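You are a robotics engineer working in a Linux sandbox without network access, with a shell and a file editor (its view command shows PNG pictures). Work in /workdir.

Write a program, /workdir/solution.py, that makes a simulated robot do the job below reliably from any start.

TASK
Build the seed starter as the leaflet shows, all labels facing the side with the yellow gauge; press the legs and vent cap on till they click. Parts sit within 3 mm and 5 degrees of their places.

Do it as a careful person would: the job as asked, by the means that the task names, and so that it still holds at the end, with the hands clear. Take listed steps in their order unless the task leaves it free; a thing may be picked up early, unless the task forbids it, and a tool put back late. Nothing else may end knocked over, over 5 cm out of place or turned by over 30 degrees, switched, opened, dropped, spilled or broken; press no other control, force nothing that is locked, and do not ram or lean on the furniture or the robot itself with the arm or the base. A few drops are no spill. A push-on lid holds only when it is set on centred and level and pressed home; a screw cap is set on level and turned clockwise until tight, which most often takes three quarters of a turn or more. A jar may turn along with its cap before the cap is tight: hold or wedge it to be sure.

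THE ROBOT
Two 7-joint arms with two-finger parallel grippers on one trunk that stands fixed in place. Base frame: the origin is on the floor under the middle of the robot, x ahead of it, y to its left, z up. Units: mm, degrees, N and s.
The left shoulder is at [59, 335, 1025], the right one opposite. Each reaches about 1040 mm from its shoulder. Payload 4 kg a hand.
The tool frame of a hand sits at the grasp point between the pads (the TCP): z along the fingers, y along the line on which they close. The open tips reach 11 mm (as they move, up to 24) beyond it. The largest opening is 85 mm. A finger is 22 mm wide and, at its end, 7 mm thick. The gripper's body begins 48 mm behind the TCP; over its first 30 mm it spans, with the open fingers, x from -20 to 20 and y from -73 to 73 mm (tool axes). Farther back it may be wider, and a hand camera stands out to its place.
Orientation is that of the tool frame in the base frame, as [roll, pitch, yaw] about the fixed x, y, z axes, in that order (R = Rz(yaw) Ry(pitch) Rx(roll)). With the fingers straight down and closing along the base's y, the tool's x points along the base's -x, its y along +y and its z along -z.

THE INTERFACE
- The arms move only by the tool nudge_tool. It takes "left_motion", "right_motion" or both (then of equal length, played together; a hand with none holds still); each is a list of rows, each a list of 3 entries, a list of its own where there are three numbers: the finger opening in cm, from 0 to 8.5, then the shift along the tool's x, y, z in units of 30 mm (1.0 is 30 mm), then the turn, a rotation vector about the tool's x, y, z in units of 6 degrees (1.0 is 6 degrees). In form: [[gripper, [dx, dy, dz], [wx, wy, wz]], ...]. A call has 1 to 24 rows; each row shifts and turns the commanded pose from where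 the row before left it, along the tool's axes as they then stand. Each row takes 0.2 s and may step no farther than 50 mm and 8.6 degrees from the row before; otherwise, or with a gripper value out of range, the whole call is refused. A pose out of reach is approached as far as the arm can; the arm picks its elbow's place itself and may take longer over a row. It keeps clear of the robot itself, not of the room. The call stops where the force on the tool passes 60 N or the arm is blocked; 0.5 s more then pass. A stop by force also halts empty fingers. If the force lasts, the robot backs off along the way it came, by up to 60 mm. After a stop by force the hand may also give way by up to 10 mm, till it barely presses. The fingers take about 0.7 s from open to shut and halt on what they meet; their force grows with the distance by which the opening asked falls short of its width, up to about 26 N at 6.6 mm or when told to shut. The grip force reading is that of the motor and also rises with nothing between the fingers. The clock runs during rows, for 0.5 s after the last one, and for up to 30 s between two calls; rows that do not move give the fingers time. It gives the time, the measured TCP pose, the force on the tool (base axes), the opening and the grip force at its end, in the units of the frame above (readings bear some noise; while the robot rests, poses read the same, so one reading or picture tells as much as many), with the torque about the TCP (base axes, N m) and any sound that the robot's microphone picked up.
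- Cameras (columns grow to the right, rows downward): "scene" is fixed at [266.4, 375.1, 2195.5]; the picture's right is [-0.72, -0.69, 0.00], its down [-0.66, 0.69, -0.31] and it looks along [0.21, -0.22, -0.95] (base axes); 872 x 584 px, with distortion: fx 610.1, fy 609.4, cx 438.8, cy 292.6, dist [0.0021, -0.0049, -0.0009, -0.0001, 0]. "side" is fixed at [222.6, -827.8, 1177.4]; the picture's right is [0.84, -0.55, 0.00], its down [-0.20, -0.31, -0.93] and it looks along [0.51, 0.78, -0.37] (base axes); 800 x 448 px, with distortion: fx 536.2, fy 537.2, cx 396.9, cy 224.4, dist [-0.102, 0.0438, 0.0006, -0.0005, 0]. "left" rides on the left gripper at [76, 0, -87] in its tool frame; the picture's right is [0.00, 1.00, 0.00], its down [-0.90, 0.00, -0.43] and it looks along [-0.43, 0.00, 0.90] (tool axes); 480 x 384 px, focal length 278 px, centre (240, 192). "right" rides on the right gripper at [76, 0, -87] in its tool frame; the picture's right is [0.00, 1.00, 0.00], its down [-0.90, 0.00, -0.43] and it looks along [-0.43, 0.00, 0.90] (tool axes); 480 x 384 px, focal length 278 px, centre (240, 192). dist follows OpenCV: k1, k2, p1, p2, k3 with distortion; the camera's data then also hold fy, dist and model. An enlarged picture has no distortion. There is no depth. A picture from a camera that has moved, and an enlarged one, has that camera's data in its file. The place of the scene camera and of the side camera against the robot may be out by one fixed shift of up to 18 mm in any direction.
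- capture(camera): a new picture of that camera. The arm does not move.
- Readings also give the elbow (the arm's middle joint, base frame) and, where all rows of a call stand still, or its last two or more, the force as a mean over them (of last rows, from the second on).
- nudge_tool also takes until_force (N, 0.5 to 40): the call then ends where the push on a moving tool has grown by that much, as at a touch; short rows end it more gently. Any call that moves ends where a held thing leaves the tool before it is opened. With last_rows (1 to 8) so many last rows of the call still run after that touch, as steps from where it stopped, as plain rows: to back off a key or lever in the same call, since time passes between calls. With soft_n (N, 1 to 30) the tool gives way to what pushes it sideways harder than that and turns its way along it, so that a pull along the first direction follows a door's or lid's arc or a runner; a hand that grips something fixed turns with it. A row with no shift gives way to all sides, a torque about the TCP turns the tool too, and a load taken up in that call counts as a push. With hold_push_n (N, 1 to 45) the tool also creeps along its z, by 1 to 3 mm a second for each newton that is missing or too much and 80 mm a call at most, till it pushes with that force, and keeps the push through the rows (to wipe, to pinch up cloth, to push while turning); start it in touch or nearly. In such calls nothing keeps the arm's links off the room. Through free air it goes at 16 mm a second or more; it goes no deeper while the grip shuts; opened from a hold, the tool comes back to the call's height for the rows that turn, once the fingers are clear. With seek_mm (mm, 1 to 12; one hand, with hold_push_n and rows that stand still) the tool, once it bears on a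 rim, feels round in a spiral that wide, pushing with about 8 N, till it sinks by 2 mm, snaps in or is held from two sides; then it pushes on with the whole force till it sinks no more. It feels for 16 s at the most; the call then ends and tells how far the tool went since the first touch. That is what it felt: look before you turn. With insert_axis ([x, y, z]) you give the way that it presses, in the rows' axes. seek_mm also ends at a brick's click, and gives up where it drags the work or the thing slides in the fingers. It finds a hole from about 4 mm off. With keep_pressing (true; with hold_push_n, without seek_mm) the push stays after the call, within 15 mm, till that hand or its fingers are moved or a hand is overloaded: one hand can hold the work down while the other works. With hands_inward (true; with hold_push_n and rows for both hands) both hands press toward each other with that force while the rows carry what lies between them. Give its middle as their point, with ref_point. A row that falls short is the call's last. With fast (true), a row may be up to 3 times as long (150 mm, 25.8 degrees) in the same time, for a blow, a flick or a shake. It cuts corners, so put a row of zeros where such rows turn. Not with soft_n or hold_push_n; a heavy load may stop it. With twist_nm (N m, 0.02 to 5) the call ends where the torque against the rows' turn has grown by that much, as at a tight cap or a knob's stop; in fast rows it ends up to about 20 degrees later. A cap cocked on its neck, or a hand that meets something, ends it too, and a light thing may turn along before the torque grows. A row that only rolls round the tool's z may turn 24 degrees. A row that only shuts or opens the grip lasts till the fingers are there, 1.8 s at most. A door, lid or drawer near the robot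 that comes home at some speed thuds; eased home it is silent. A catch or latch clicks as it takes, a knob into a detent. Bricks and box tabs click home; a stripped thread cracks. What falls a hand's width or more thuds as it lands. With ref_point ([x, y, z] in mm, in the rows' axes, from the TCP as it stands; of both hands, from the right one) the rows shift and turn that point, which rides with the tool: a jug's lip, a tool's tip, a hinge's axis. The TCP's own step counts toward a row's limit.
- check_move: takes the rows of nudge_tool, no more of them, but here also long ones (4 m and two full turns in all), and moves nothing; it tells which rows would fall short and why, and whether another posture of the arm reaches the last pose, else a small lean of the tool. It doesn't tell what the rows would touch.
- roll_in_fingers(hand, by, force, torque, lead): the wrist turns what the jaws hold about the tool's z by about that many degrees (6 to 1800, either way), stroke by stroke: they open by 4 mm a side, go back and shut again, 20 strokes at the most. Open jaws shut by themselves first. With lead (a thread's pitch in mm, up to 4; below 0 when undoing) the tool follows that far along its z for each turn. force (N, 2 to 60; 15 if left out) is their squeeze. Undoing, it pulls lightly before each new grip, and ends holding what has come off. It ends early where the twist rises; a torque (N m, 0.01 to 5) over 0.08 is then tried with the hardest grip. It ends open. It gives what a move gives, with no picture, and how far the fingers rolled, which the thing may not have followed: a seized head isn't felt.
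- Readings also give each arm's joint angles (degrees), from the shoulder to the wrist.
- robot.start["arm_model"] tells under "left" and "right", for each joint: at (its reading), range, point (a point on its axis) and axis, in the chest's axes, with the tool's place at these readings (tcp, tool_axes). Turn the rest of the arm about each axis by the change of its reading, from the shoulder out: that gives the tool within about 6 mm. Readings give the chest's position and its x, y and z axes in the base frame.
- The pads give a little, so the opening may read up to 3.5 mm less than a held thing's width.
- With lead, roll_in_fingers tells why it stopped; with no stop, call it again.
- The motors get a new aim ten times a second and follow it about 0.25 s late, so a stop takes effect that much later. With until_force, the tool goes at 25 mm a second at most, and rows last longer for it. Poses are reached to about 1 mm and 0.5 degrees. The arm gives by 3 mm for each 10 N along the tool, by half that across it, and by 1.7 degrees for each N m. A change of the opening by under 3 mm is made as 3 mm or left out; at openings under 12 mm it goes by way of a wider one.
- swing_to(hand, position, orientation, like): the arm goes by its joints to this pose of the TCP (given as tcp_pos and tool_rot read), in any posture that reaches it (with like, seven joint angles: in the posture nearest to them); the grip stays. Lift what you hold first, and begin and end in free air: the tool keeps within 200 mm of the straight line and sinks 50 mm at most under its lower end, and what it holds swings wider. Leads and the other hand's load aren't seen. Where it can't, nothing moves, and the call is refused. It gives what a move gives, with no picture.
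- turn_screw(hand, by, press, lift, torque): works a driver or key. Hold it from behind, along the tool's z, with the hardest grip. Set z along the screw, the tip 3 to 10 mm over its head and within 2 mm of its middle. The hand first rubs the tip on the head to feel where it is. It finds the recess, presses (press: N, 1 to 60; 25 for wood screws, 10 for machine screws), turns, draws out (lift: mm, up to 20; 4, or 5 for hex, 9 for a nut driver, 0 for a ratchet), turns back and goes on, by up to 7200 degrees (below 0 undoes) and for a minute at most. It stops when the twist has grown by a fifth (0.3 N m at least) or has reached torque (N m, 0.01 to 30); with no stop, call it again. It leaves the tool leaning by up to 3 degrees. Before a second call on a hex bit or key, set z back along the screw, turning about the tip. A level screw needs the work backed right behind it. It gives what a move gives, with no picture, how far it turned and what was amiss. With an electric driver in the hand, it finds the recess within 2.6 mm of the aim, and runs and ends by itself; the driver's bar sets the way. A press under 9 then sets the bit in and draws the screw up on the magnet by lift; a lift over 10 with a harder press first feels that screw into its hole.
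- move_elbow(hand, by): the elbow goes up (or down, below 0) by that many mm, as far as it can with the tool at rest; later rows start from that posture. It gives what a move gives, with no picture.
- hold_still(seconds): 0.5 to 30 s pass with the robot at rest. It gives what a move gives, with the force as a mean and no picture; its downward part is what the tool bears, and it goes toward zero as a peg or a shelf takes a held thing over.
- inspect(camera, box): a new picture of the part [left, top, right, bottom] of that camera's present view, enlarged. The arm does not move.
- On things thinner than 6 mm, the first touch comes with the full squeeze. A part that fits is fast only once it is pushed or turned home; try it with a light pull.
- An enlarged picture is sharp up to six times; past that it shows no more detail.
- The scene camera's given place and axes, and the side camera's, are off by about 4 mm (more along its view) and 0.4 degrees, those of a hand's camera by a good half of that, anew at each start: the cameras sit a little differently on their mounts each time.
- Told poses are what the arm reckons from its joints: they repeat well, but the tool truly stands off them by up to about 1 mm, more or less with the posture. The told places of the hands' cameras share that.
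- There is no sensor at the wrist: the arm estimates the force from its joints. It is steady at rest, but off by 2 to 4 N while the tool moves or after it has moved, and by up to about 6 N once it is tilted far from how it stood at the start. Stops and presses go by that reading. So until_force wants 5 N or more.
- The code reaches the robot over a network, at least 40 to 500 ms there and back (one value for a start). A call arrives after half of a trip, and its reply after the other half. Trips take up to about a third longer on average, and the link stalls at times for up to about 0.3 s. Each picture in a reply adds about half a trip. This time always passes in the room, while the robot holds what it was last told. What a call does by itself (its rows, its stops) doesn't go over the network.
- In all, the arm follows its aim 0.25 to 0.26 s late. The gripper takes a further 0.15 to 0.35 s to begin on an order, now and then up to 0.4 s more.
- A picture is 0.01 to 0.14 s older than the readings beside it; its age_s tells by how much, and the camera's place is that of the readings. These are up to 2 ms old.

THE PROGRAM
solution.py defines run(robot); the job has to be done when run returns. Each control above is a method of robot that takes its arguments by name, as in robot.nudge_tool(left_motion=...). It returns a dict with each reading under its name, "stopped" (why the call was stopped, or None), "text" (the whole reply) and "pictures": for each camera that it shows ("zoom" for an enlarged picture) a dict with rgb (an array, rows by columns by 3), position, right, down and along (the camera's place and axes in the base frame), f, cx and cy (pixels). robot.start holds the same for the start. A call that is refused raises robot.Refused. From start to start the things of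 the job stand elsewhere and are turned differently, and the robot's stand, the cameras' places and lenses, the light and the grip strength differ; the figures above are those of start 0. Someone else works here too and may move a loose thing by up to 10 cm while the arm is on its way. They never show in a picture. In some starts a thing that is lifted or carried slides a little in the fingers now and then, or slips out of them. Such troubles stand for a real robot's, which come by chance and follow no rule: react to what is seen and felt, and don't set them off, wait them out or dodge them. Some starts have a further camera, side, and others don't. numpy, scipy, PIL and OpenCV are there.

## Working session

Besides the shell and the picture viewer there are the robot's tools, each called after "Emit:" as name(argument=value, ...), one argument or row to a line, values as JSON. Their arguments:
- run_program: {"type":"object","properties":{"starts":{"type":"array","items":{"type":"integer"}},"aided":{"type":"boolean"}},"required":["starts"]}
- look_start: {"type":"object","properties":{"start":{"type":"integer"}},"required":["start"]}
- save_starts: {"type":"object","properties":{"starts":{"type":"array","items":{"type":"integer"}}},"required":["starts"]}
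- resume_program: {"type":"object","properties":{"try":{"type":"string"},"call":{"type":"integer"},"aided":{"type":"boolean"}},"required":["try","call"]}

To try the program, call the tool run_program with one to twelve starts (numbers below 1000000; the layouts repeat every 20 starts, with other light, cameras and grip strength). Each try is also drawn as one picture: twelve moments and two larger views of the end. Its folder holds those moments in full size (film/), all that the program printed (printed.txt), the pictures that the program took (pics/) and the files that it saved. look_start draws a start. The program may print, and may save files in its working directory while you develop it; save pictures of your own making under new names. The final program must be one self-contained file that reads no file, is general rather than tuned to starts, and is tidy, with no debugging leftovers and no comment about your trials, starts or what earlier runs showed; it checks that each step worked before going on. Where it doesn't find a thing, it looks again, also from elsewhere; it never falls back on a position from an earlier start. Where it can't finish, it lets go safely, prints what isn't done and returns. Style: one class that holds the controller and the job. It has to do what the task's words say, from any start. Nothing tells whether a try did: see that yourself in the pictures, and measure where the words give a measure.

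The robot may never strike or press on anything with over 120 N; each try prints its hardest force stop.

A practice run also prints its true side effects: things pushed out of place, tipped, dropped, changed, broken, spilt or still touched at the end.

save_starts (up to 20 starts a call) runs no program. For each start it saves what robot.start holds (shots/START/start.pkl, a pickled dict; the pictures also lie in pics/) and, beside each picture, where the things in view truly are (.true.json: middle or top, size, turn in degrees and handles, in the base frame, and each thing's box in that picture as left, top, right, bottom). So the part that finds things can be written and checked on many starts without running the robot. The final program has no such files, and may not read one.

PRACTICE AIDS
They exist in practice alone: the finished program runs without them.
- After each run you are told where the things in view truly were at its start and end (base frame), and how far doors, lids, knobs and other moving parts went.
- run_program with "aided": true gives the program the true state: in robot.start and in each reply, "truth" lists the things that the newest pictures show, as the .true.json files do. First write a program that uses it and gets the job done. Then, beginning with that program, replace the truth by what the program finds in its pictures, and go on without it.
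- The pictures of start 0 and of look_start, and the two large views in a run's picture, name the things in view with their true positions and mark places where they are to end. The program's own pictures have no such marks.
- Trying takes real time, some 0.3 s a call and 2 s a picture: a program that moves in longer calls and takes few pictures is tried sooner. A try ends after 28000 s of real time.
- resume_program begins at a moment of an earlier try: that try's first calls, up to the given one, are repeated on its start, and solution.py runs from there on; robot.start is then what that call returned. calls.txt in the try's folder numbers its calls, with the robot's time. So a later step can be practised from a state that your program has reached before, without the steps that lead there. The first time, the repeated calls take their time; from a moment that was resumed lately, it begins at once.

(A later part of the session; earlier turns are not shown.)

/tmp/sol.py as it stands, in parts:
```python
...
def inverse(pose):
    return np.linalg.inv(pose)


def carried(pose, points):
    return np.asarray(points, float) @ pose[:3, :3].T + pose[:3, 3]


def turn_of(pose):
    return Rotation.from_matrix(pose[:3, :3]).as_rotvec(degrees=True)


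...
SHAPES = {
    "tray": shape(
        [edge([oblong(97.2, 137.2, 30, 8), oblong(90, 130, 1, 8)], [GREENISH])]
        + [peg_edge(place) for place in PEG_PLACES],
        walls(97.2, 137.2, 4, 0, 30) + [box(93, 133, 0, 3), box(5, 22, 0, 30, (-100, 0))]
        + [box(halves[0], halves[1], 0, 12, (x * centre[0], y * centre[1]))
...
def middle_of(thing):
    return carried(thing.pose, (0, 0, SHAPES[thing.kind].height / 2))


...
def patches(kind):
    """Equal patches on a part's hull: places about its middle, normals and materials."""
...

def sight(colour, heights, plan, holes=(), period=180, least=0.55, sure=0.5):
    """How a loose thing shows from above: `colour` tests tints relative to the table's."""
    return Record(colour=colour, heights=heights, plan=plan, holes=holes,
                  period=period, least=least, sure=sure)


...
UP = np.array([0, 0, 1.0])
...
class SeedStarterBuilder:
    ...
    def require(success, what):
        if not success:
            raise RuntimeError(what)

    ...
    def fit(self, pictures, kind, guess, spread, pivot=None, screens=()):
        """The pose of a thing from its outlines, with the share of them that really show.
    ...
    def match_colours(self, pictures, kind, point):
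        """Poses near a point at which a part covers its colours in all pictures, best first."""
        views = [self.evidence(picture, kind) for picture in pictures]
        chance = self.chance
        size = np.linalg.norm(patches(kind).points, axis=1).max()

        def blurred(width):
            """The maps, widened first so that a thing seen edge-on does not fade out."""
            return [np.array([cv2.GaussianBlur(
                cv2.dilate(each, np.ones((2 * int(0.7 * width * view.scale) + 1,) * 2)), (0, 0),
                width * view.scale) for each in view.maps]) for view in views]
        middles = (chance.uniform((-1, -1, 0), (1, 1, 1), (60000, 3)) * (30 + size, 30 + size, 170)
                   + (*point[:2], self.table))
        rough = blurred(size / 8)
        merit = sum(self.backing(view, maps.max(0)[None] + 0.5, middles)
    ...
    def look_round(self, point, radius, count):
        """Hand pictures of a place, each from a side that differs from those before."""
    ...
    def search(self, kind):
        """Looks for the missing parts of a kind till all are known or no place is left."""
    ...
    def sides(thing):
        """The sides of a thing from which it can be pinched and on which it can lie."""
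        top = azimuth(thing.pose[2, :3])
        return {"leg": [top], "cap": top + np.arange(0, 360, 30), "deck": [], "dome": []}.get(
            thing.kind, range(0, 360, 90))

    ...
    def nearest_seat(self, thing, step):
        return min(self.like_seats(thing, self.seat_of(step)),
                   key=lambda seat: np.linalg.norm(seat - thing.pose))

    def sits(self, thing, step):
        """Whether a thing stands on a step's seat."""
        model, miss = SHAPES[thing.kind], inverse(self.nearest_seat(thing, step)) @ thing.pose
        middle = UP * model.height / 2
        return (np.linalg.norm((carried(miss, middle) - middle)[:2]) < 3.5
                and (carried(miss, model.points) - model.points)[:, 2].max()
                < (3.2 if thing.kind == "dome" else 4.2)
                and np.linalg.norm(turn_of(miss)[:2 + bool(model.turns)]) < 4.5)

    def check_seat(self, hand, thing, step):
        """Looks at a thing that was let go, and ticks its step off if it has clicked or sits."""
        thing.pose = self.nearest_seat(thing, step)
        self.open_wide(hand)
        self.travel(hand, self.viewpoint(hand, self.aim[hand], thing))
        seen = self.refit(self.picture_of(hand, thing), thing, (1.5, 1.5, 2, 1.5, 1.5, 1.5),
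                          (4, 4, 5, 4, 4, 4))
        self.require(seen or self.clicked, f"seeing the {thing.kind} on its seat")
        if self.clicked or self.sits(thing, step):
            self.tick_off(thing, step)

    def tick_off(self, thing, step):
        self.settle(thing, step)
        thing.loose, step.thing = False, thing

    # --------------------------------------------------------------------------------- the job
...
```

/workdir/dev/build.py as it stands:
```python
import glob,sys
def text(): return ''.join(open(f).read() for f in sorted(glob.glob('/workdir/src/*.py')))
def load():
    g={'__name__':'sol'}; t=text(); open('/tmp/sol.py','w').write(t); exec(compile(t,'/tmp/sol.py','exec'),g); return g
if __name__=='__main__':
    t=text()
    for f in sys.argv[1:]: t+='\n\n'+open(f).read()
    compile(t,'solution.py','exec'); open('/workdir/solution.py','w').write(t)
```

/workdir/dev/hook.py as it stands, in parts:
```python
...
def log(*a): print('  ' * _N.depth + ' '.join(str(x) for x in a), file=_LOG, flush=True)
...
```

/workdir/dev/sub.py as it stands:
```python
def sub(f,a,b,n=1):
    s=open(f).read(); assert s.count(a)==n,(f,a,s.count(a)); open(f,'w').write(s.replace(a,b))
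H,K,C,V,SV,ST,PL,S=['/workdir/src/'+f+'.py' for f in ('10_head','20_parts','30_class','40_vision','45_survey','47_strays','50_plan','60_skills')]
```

```bash
cd /workdir && python - <<'EOF'
import glob,re,numpy as np,collections
D=collections.defaultdict(list)
for f in sorted(glob.glob('runs/0*/log.txt')):
    if f[5:8]<'020': continue
    L=open(f).read().split('\n')
    for i,l in enumerate(L):
        m=re.search(r'> check_seat (\w+) ',l)
        if not m: continue
        for k in L[i+1:i+3]:
            n=re.search(r'f\d+ ([a-z ]+?) ([\d.]+) \[.*d \[(.*?)\] \[(.*?)\]',k)
            if n and float(n.group(2))>0.5:
                kind=n.group(1).split()[-1]
                D[kind].append((*map(float,n.group(3).split()),*map(float,n.group(4).split()),f[5:-8],i)); break
for k,v in D.items():
    a=np.array([x[:6] for x in v]); side=np.hypot(a[:,0],a[:,1]); tilt=np.hypot(a[:,3],a[:,4])
    q=lambda x:np.percentile(x,[50,95,99,100]).round(1)
    print(k,len(a),'dz',np.percentile(a[:,2],[0,5,50,95,99,100]).round(1),'side',q(side),'tilt',q(tilt),'yaw',q(abs(a[:,5])))
    print('   ',[(x[6],x[2]) for x in v if x[2]>3.2][:14])
EOF
```

```text
leg 248 dz [-0.3  0.5  1.1  1.9  2.3  2.6] side [0.7 1.5 1.7 1.8] tilt [0.1 0.2 0.3 0.4] yaw [0.1 0.2 0.3 0.3]
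    []
deck 64 dz [-25.1  -1.2  -0.2   0.9   1.3   1.9] side [0.6 1.5 1.9 2. ] tilt [ 0.4  1.6  7.1 14.3] yaw [0.1 0.4 0.4 0.4]
    []
pot 370 dz [-0.2  0.2  1.   1.6  3.4  5.2] side [0.7 1.3 1.7 1.8] tilt [0.4 1.1 1.3 1.4] yaw [0.2 0.5 1.  1.4]
    [('039_start15', 5.1), ('039_start15', 5.2), ('053_start116', 4.9), ('053_start116', 4.4)]
label 359 dz [-2.5 -0.9  0.1  1.   1.7  2.1] side [0.8 1.5 2.1 2.7] tilt [0.3 1.5 1.8 2.4] yaw [0.2 0.7 3.2 5.6]
    []
dome 57 dz [-2.8 -2.3 -0.2  1.   2.   2.6] side [0.8 2.1 2.6 2.9] tilt [0.5 1.3 1.7 1.9] yaw [0.2 0.8 1.  1.2]
    []
cap 51 dz [0.2 0.2 2.3 2.8 3.  3. ] side [0.5 1.1 1.3 1.4] tilt [0.2 1.2 1.3 1.3] yaw [0.1 0.2 0.4 0.4]
    []
```

```bash
cd /workdir && python - <<'EOF'
import glob,re,numpy as np,collections
D=collections.defaultdict(list)
for f in sorted(glob.glob('runs/0*/log.txt')):
    if f[5:8]<'020': continue
    L=open(f).read().split('\n')
    for i,l in enumerate(L):
        if '> check_seat' not in l: continue
        fits=[]
        for k in L[i+1:i+3]:
            n=re.search(r'f\d+ (dome|deck) ([\d.]+) \[.*d \[(.*?)\] \[(.*?)\]',k)
            if n: fits.append((float(n.group(2)),n.group(1),[*map(float,n.group(3).split()),*map(float,n.group(4).split())]))
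        if not fits: continue
        s,kind,d=fits[0] if len(fits)==1 or fits[1][0]<fits[0][0]+0.08 else fits[1]
        hx,hy=(75,116) if kind=='dome' else (80,120)
        D[kind].append((round(d[2]+np.radians(abs(d[3])*hy+abs(d[4])*hx),1),s,f[5:-8],any('tick_off' in x for x in L[i+1:i+5])))
for k,v in D.items(): print(k,len(v),sorted(v)[-14:])
EOF
```

```text
deck 64 [(np.float64(1.5), 0.92, '046_start4', True), (np.float64(1.5), 0.94, '039_start13', True), (np.float64(1.7), 0.8, '020_start19', True), (np.float64(1.8), 0.85, '043_start19', True), (np.float64(1.9), 0.87, '029_start48', True), (np.float64(2.0), 0.94, '039_start0', True), (np.float64(2.4), 0.92, '029_start54', True), (np.float64(2.5), 0.87, '046_start15', True), (np.float64(2.8), 0.84, '040_start16', True), (np.float64(3.5), 0.85, '039_start12', True), (np.float64(4.0), 0.89, '040_start11', True), (np.float64(4.7), 0.88, '039_start0', False), (np.float64(5.0), 0.86, '046_start0', False), (np.float64(5.4), 0.58, '039_start18', False)]
dome 64 [(np.float64(1.8), 0.88, '039_start18', True), (np.float64(2.2), 0.91, '029_start42', True), (np.float64(2.2), 0.95, '039_start9', True), (np.float64(2.3), 0.94, '039_start15', True), (np.float64(2.4), 0.93, '020_start3', True), (np.float64(3.5), 0.78, '039_start18', False), (np.float64(3.5), 0.85, '040_start11', False), (np.float64(3.7), 0.94, '039_start0', False), (np.float64(4.4), 0.94, '029_start40', False), (np.float64(6.8), 0.33, '041_start13', False), (np.float64(9.0), 0.35, '041_start13', False), (np.float64(9.0), 0.46, '041_start13', False), (np.float64(10.2), 0.38, '041_start13', False), (np.float64(14.3), 0.4, '041_start13', False)]
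```

```bash
cd /workdir && python - <<'EOF'
import sys; sys.path.insert(0,'dev')
from sub import *
sub(S,'''        self.require(seen or self.clicked, f"seeing the {thing.kind} on its seat")
        if self.clicked or self.sits(thing, step):
''','''        self.require(seen or self.clicked, f"seeing the {thing.kind} on its seat")
        if not (self.clicked or self.sits(thing, step)):
            # One view tells a height poorly, so a doubt is settled from three sides.
            pictures = self.look_round(middle_of(thing), 40 + radius_of(thing.kind), 3)
            thing.pose, _ = self.fit(pictures, thing.kind, thing.pose, (2, 2, 4, 2, 2, 2),
                                     screens=self.screens(thing))
        if self.clicked or self.sits(thing, step):
''')
sub(S,'''                < (3.2 if thing.kind == "dome" else 4.2)
''','''                < {"dome": 3.2, "pot": 7}.get(thing.kind, 4.2)
''')
sub(ST,'''        size = np.linalg.norm(patches(kind).points, axis=1).max()
        pictures = self.look_round(point, 40 + size, 3)
''','''        pictures = self.look_round(point, 40 + radius_of(kind), 3)
''')
sub(ST,'''        chance = self.chance
        size = np.linalg.norm(patches(kind).points, axis=1).max()
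''','''        chance, size = self.chance, radius_of(kind)
''')
sub(K,'''def sight(colour, heights, plan,''','''def radius_of(kind):
    return np.linalg.norm(patches(kind).points, axis=1).max()


def sight(colour, heights, plan,''')
EOF
cat > dev/x_doubt.py <<'EOF'
# doubts the first seat check of the deck, third pot, second label and dome
_sits = _B.sits; _doubted = set()
def _sits2(self, thing, step):
    r = _sits(self, thing, step)
    model, miss = SHAPES[thing.kind], inverse(self.nearest_seat(thing, step)) @ thing.pose
    middle = UP * model.height / 2; k = [i for i, s in enumerate(self.steps) if s is step][0]
    log('  SITS', k, thing.kind, r, 'side', (carried(miss, middle) - middle).round(1), 'high %.1f' % (carried(miss, model.points) - model.points)[:, 2].max(), 'turn', turn_of(miss).round(1))
    if r and k in (4, 7, 12, 17) and k not in _doubted:
        _doubted.add(k); return False
    return r
_B.sits = _sits2
EOF
python dev/build.py dev/hook.py dev/x_doubt.py
```

```text
(no output)
```

Emit:
run_program(
  starts=[116,40,11,18,15],
  aided=true,
)

```text
start 116: the program ran to its end; ended at 1221 s after 591 calls; force stops 0; side effects: none; picture: runs/054_start116/film.png
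truly, at the start (base frame, mm): pot deck middle [826.0, -341.0, 760.0], turned -81.0 degrees; sown pot middle [657.0, 401.0, 770.0], turned 17.0 degrees; sown pot middle [575.0, 344.0, 770.0], turned 169.0 degrees; sown pot middle [565.0, 257.0, 770.0], turned 136.0 degrees; sown pot middle [642.0, 507.0, 770.0], turned -13.0 degrees; sown pot middle [552.0, 442.0, 770.0], turned -30.0 degrees; sown pot middle [661.0, 280.0, 770.0], turned 106.0 degrees; red pot label middle [650.0, -231.0, 786.0], turned -96.0 degrees; yellow pot label middle [662.0, -118.0, 786.0], turned -96.0 degrees; blue pot label middle [654.0, -193.0, 786.0], turned -96.0 degrees; red pot label middle [658.0, -155.0, 786.0], turned -96.0 degrees; yellow pot label middle [646.0, -269.0, 786.0], turned -96.0 degrees; blue pot label middle [642.0, -307.0, 786.0], turned -96.0 degrees; humidity dome middle [803.0, 419.0, 794.0], turned -90.0 degrees; deck leg middle [554.0, -65.0, 748.0], turned 15.0 degrees; deck leg middle [546.0, -1.0, 748.0], turned 89.0 degrees
truly, at the end (base frame, mm): pot deck middle [716.0, 71.0, 791.0], turned -90.0 degrees; sown pot middle [680.0, 131.0, 774.0], turned -90.0 degrees; sown pot middle [752.0, 10.0, 774.0], turned 90.0 degrees; sown pot middle [752.0, 70.0, 774.0], turned 90.0 degrees; sown pot middle [680.0, 11.0, 774.0], turned -90.0 degrees; sown pot middle [680.0, 71.0, 774.0], turned -90.0 degrees; sown pot middle [752.0, 130.0, 774.0], turned 90.0 degrees; red pot label middle [679.0, 131.0, 812.0], turned -90.0 degrees; yellow pot label middle [752.0, 71.0, 812.0], turned -90.0 degrees; blue pot label middle [752.0, 10.0, 812.0], turned -90.0 degrees; red pot label middle [752.0, 130.0, 812.0], turned -90.0 degrees; yellow pot label middle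 [680.0, 70.0, 812.0], turned -90.0 degrees; blue pot label middle [680.0, 11.0, 812.0], turned -90.0 degrees; humidity dome middle [717.0, 71.0, 845.0], turned -90.0 degrees; deck leg middle [766.0, 172.0, 769.0], turned 0.0 degrees; deck leg middle [766.0, -32.0, 769.0], turned -2.0 degrees

start 40: the program ran to its end; ended at 1458 s after 653 calls; force stops 0; side effects: none; picture: runs/054_start40/film.png
truly, at the start (base frame, mm): pot deck middle [852.0, -336.0, 758.0], turned -76.0 degrees; sown pot middle [555.0, 393.0, 770.0], turned -118.0 degrees; sown pot middle [624.0, 282.0, 770.0], turned -137.0 degrees; sown pot middle [557.0, 174.0, 770.0], turned 71.0 degrees; sown pot middle [609.0, 546.0, 770.0], turned 13.0 degrees; sown pot middle [882.0, 163.0, 770.0], turned -60.0 degrees; sown pot middle [553.0, 16.0, 770.0], turned -151.0 degrees; red pot label middle [635.0, -314.0, 786.0], turned -94.0 degrees; yellow pot label middle [644.0, -200.0, 786.0], turned -94.0 degrees; blue pot label middle [638.0, -276.0, 786.0], turned -94.0 degrees; red pot label middle [641.0, -238.0, 786.0], turned -94.0 degrees; yellow pot label middle [632.0, -352.0, 786.0], turned -94.0 degrees; blue pot label middle [630.0, -390.0, 786.0], turned -94.0 degrees; humidity dome middle [911.0, 409.0, 794.0], turned 16.0 degrees; deck leg middle [694.0, -224.0, 748.0], turned 94.0 degrees; deck leg middle [557.0, -69.0, 748.0], turned 34.0 degrees
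truly, at the end (base frame, mm): pot deck middle [716.0, 18.0, 791.0], turned -90.0 degrees; sown pot middle [679.0, 18.0, 774.0], turned 90.0 degrees; sown pot middle [679.0, 78.0, 774.0], turned -90.0 degrees; sown pot middle [751.0, -41.0, 774.0], turned 90.0 degrees; sown pot middle [679.0, -42.0, 774.0], turned -90.0 degrees; sown pot middle [751.0, 19.0, 774.0], turned -90.0 degrees; sown pot middle [751.0, 78.0, 774.0], turned -90.0 degrees; red pot label middle [679.0, 77.0, 812.0], turned -89.0 degrees; yellow pot label middle [751.0, 18.0, 812.0], turned -90.0 degrees; blue pot label middle [751.0, -42.0, 812.0], turned -90.0 degrees; red pot label middle [751.0, 78.0, 812.0], turned -90.0 degrees; yellow pot label middle [679.0, 19.0, 812.0], turned -90.0 degrees; blue pot label middle [679.0, -41.0, 812.0], turned -90.0 degrees; humidity dome middle [717.0, 20.0, 845.0], turned -90.0 degrees; deck leg middle [765.0, 121.0, 769.0], turned 90.0 degrees; deck leg middle [765.0, -83.0, 769.0], turned 40.0 degrees

start 11: the program ran to its end; ended at 1446 s after 645 calls; force stops 0; side effects: none; picture: runs/054_start11/film.png
truly, at the start (base frame, mm): pot deck middle [748.0, -326.0, 760.0], turned 44.0 degrees; sown pot middle [480.0, 583.0, 770.0], turned -84.0 degrees; sown pot middle [543.0, 378.0, 770.0], turned 174.0 degrees; sown pot middle [492.0, 488.0, 770.0], turned -131.0 degrees; sown pot middle [628.0, 552.0, 770.0], turned -99.0 degrees; sown pot middle [475.0, 267.0, 770.0], turned 83.0 degrees; sown pot middle [546.0, 283.0, 770.0], turned -85.0 degrees; red pot label middle [546.0, -261.0, 786.0], turned -90.0 degrees; yellow pot label middle [546.0, -147.0, 786.0], turned -90.0 degrees; blue pot label middle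 [546.0, -223.0, 786.0], turned -90.0 degrees; red pot label middle [546.0, -185.0, 786.0], turned -90.0 degrees; yellow pot label middle [546.0, -299.0, 786.0], turned -90.0 degrees; blue pot label middle [546.0, -337.0, 786.0], turned -90.0 degrees; humidity dome middle [712.0, 367.0, 794.0], turned -80.0 degrees; deck leg middle [451.0, -339.0, 748.0], turned 110.0 degrees; deck leg middle [494.0, -338.0, 748.0], turned -92.0 degrees
truly, at the end (base frame, mm): pot deck middle [615.0, 70.0, 791.0], turned 90.0 degrees; sown pot middle [578.0, 10.0, 774.0], turned 90.0 degrees; sown pot middle [651.0, 9.0, 774.0], turned 90.0 degrees; sown pot middle [579.0, 130.0, 774.0], turned 90.0 degrees; sown pot middle [579.0, 70.0, 774.0], turned 90.0 degrees; sown pot middle [651.0, 70.0, 774.0], turned 90.0 degrees; sown pot middle [651.0, 130.0, 774.0], turned -90.0 degrees; red pot label middle [578.0, 130.0, 812.0], turned -90.0 degrees; yellow pot label middle [651.0, 69.0, 812.0], turned -90.0 degrees; blue pot label middle [650.0, 10.0, 812.0], turned -90.0 degrees; red pot label middle [650.0, 130.0, 812.0], turned -90.0 degrees; yellow pot label middle [579.0, 69.0, 812.0], turned -90.0 degrees; blue pot label middle [579.0, 10.0, 812.0], turned -90.0 degrees; humidity dome middle [616.0, 71.0, 845.0], turned -90.0 degrees; deck leg middle [665.0, 172.0, 769.0], turned 31.0 degrees; deck leg middle [565.0, -32.0, 769.0], turned -79.0 degrees

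start 18: the program ran to its end; ended at 1523 s after 668 calls; force stops 0; side effects: none; picture: runs/054_start18/film.png
truly, at the start (base frame, mm): pot deck middle [664.0, -333.0, 760.0], turned -102.0 degrees; sown pot middle [403.0, 539.0, 770.0], turned -72.0 degrees; sown pot middle [404.0, 406.0, 770.0], turned -92.0 degrees; sown pot middle [740.0, 151.0, 770.0], turned -32.0 degrees; sown pot middle [490.0, 487.0, 770.0], turned 104.0 degrees; sown pot middle [506.0, 310.0, 770.0], turned 178.0 degrees; sown pot middle [714.0, 67.0, 770.0], turned 86.0 degrees; red pot label middle [507.0, -314.0, 786.0], turned -87.0 degrees; yellow pot label middle [501.0, -200.0, 786.0], turned -87.0 degrees; blue pot label middle [505.0, -276.0, 786.0], turned -87.0 degrees; red pot label middle [503.0, -238.0, 786.0], turned -87.0 degrees; yellow pot label middle [509.0, -352.0, 786.0], turned -87.0 degrees; blue pot label middle [511.0, -390.0, 786.0], turned -87.0 degrees; humidity dome middle [768.0, 357.0, 794.0], turned -87.0 degrees; deck leg middle [442.0, -249.0, 748.0], turned 5.0 degrees; deck leg middle [373.0, -277.0, 748.0], turned 76.0 degrees
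truly, at the end (base frame, mm): pot deck middle [566.0, 69.0, 791.0], turned -90.0 degrees; sown pot middle [530.0, 9.0, 774.0], turned 90.0 degrees; sown pot middle [530.0, 129.0, 774.0], turned -90.0 degrees; sown pot middle [602.0, 69.0, 774.0], turned -90.0 degrees; sown pot middle [530.0, 69.0, 774.0], turned -90.0 degrees; sown pot middle [602.0, 9.0, 774.0], turned 90.0 degrees; sown pot middle [602.0, 129.0, 774.0], turned 90.0 degrees; red pot label middle [531.0, 128.0, 812.0], turned -90.0 degrees; yellow pot label middle [602.0, 69.0, 812.0], turned -90.0 degrees; blue pot label middle [602.0, 9.0, 812.0], turned -90.0 degrees; red pot label middle [602.0, 128.0, 812.0], turned -90.0 degrees; yellow pot label middle [530.0, 68.0, 812.0], turned -90.0 degrees; blue pot label middle [530.0, 10.0, 812.0], turned -91.0 degrees; humidity dome middle [567.0, 69.0, 845.0], turned -90.0 degrees; deck leg middle [516.0, -32.0, 769.0], turned -6.0 degrees; deck leg middle [516.0, 172.0, 769.0], turned -14.0 degrees

start 15: the program ran to its end; ended at 1357 s after 634 calls; force stops 0; side effects: none; picture: runs/054_start15/film.png
truly, at the start (base frame, mm): pot deck middle [817.0, -300.0, 759.0], turned 48.0 degrees; sown pot middle [706.0, 454.0, 770.0], turned -96.0 degrees; sown pot middle [557.0, 134.0, 770.0], turned -91.0 degrees; sown pot middle [563.0, 385.0, 770.0], turned -94.0 degrees; sown pot middle [675.0, 549.0, 770.0], turned -38.0 degrees; sown pot middle [686.0, 343.0, 770.0], turned 141.0 degrees; sown pot middle [635.0, 261.0, 770.0], turned -19.0 degrees; red pot label middle [646.0, -261.0, 786.0], turned -90.0 degrees; yellow pot label middle [646.0, -147.0, 786.0], turned -90.0 degrees; blue pot label middle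 [646.0, -223.0, 786.0], turned -90.0 degrees; red pot label middle [646.0, -185.0, 786.0], turned -90.0 degrees; yellow pot label middle [646.0, -299.0, 786.0], turned -90.0 degrees; blue pot label middle [646.0, -337.0, 786.0], turned -90.0 degrees; humidity dome middle [862.0, 374.0, 794.0], turned -83.0 degrees; deck leg middle [547.0, 23.0, 748.0], turned 61.0 degrees; deck leg middle [899.0, -73.0, 748.0], turned -43.0 degrees
truly, at the end (base frame, mm): pot deck middle [715.0, 72.0, 791.0], turned 90.0 degrees; sown pot middle [680.0, 71.0, 774.0], turned 90.0 degrees; sown pot middle [751.0, 71.0, 774.0], turned -90.0 degrees; sown pot middle [680.0, 131.0, 774.0], turned 90.0 degrees; sown pot middle [680.0, 11.0, 774.0], turned -90.0 degrees; sown pot middle [751.0, 11.0, 774.0], turned 90.0 degrees; sown pot middle [751.0, 131.0, 774.0], turned -90.0 degrees; red pot label middle [680.0, 132.0, 812.0], turned -91.0 degrees; yellow pot label middle [751.0, 71.0, 812.0], turned -90.0 degrees; blue pot label middle [751.0, 11.0, 812.0], turned -90.0 degrees; red pot label middle [751.0, 132.0, 812.0], turned -90.0 degrees; yellow pot label middle [680.0, 72.0, 812.0], turned -90.0 degrees; blue pot label middle [680.0, 11.0, 812.0], turned -90.0 degrees; humidity dome middle [716.0, 71.0, 845.0], turned -90.0 degrees; deck leg middle [766.0, -31.0, 769.0], turned -2.0 degrees; deck leg middle [666.0, -31.0, 769.0], turned -135.0 degrees
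```

```bash
cd /workdir && cp dev/solution_final4.py solution.py; for r in runs/054_*; do echo $r; grep -h "SITS \(4\|7\|12\|17\) \|GAVE\|Traceback" $r/log.txt | cut -c1-130 | sed 's/^ *//'; done
```

```text
runs/054_start11
SITS 4 deck True side [ 0.2 -0.7  0.4] high 1.8 turn [-0.3 -0.5  0. ]
SITS 4 deck True side [ 0.3 -0.4 -0.5] high -0.3 turn [-0.1 -0.  -0.1]
SITS 7 pot True side [ 0.5 -1.3  0.6] high 0.8 turn [-0.4 -0.  -0. ]
SITS 7 pot True side [ 0.3 -1.3 -0. ] high 0.1 turn [-0.2 -0.  -0. ]
SITS 12 yellow label True side [ 0.6 -0.4 -0.4] high -0.4 turn [ 0.2 -0.   0.1]
SITS 12 yellow label True side [ 0.9  0.1 -1.9] high -1.8 turn [ 0.4 -0.5  1.1]
SITS 17 dome True side [ 0.7 -0.4 -0.6] high 0.7 turn [-0.5  0.3 -0.1]
SITS 17 dome True side [-0.1 -0.6 -1.4] high 0.0 turn [-0.4  0.4 -0.3]
runs/054_start116
SITS 4 deck True side [ 0.  -1.  -0.7] high 0.1 turn [-0.4  0.  -0.1]
SITS 4 deck True side [ 0.4 -1.  -0.7] high 0.5 turn [-0.1 -0.7 -0. ]
SITS 7 pot True side [0.3 0.6 4.6] high 4.8 turn [-0.2 -0.   0.1]
SITS 7 pot True side [0.5 0.6 3.1] high 3.5 turn [-1.  -0.1  0.1]
SITS 12 yellow label True side [-0.4  1.2  1.3] high 1.3 turn [ 0.1 -1.4  0.1]
SITS 12 yellow label True side [-0.7  0.9  0.7] high 0.8 turn [-0.1 -1.5  0.4]
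SITS 17 dome True side [ 0.   0.4 -0.1] high 0.2 turn [0.  0.2 0.5]
SITS 17 dome True side [ 0.  -0.  -0.7] high 1.1 turn [-0.6  0.5 -0.1]
runs/054_start15
SITS 4 deck True side [-0.5  0.1 -0.4] high 0.5 turn [ 0.3 -0.2  0. ]
SITS 4 deck True side [-0.4 -0.6 -1. ] high 0.0 turn [-0.4  0.1  0.2]
SITS 7 pot True side [ 1.4 -0.9  1.2] high 1.3 turn [-0.1  0.1  0.3]
SITS 7 pot True side [ 1.1 -1.   1.5] high 1.6 turn [ 0.  -0.2  0.4]
SITS 12 yellow label True side [-0.5 -0.3  1.5] high 1.6 turn [-0.  -1.6  0.2]
SITS 12 yellow label True side [-0.6 -0.9  1.3] high 1.4 turn [-0.1 -1.7 -0.1]
SITS 17 dome True side [-1.3 -0.  -0.6] high 1.2 turn [0.1 1.2 0.6]
SITS 17 dome False side [-1.1 -0.6  1.3] high 3.5 turn [-0.7  0.6  0.1]
SITS 17 dome True side [-0.  -0.2 -0.8] high 0.9 turn [ 0.2 -1.  -0.7]
SITS 17 dome True side [-0.  -0.2 -0.8] high 0.9 turn [ 0.2 -1.  -0.7]
runs/054_start18
SITS 4 deck True side [-0.6  0.1 -0.4] high 0.9 turn [-0.5 -0.2 -0. ]
SITS 4 deck True side [-0.5  0.2  0.4] high 0.9 turn [-0.   0.4 -0. ]
SITS 7 pot True side [-0.1 -0.7  1.3] high 1.4 turn [ 0.2 -0.   0.1]
SITS 7 pot True side [-0.3 -0.9  0.8] high 0.8 turn [-0.  0.  0.]
SITS 12 yellow label True side [-0.  -0.1 -0.1] high -0.1 turn [-0.1  0.2  0. ]
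SITS 12 yellow label True side [-0.2 -0.5 -0.3] high -0.3 turn [-0.   0.1  0.9]
SITS 17 dome True side [ 0.4 -0.1 -0.5] high -0.3 turn [0.  0.1 0.1]
SITS 17 dome True side [-0.3 -0.1 -0.5] high 1.0 turn [0.3 0.6 0.2]
runs/054_start40
SITS 4 deck True side [ 0.   0.1 -1.1] high -0.8 turn [ 0.1 -0.1  0.2]
SITS 4 deck True side [ 0.4  0.2 -0.6] high 0.6 turn [ 0.4 -0.3  0.1]
SITS 7 pot True side [-0.1 -0.2  0.3] high 0.8 turn [0.6 0.6 0.1]
SITS 7 pot True side [-0.2 -0.9  0.7] high 0.9 turn [-0.   0.4  0. ]
SITS 12 yellow label True side [ 0.6 -0.2  0.7] high 0.7 turn [0.  0.6 0.1]
SITS 12 yellow label True side [0.5 0.  0.2] high 0.3 turn [0.2 0.7 0.2]
SITS 17 dome False side [-1.3  1.8 -1. ] high 4.0 turn [ 1.5  1.5 -0.2]
SITS 17 dome True side [-0.3  0.8 -1. ] high 0.9 turn [0.4 0.8 0.2]
SITS 17 dome True side [ 2.  -1.   0.3] high 1.0 turn [-0.3  0.1 -0.2]
SITS 17 dome True side [ 2.  -1.   0.3] high 1.0 turn [-0.3  0.1 -0.2]
```

```bash
cd /workdir && python dev/build.py && cp solution.py dev/solution_final5.py && awk 'length>100' solution.py; wc -l solution.py; diff dev/solution_final4.py dev/solution_final5.py; python -c "import ast;ast.parse(open('solution.py').read())"
```

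```text
2254 solution.py
323a324,327
> def radius_of(kind):
>     return np.linalg.norm(patches(kind).points, axis=1).max()
> 
> 
1322,1323c1326
<         chance = self.chance
<         size = np.linalg.norm(patches(kind).points, axis=1).max()
---
>         chance, size = self.chance, radius_of(kind)
1443,1444c1446
<         size = np.linalg.norm(patches(kind).points, axis=1).max()
<         pictures = self.look_round(point, 40 + size, 3)
---
>         pictures = self.look_round(point, 40 + radius_of(kind), 3)
2084c2086
<                 < (3.2 if thing.kind == "dome" else 4.2)
---
>                 < {"dome": 3.2, "pot": 7}.get(thing.kind, 4.2)
2094a2097,2101
>         if not (self.clicked or self.sits(thing, step)):
>             # One view tells a height poorly, so a doubt is settled from three sides.
>             pictures = self.look_round(middle_of(thing), 40 + radius_of(thing.kind), 3)
>             thing.pose, _ = self.fit(pictures, thing.kind, thing.pose, (2, 2, 4, 2, 2, 2),
>                                      screens=self.screens(thing))
```

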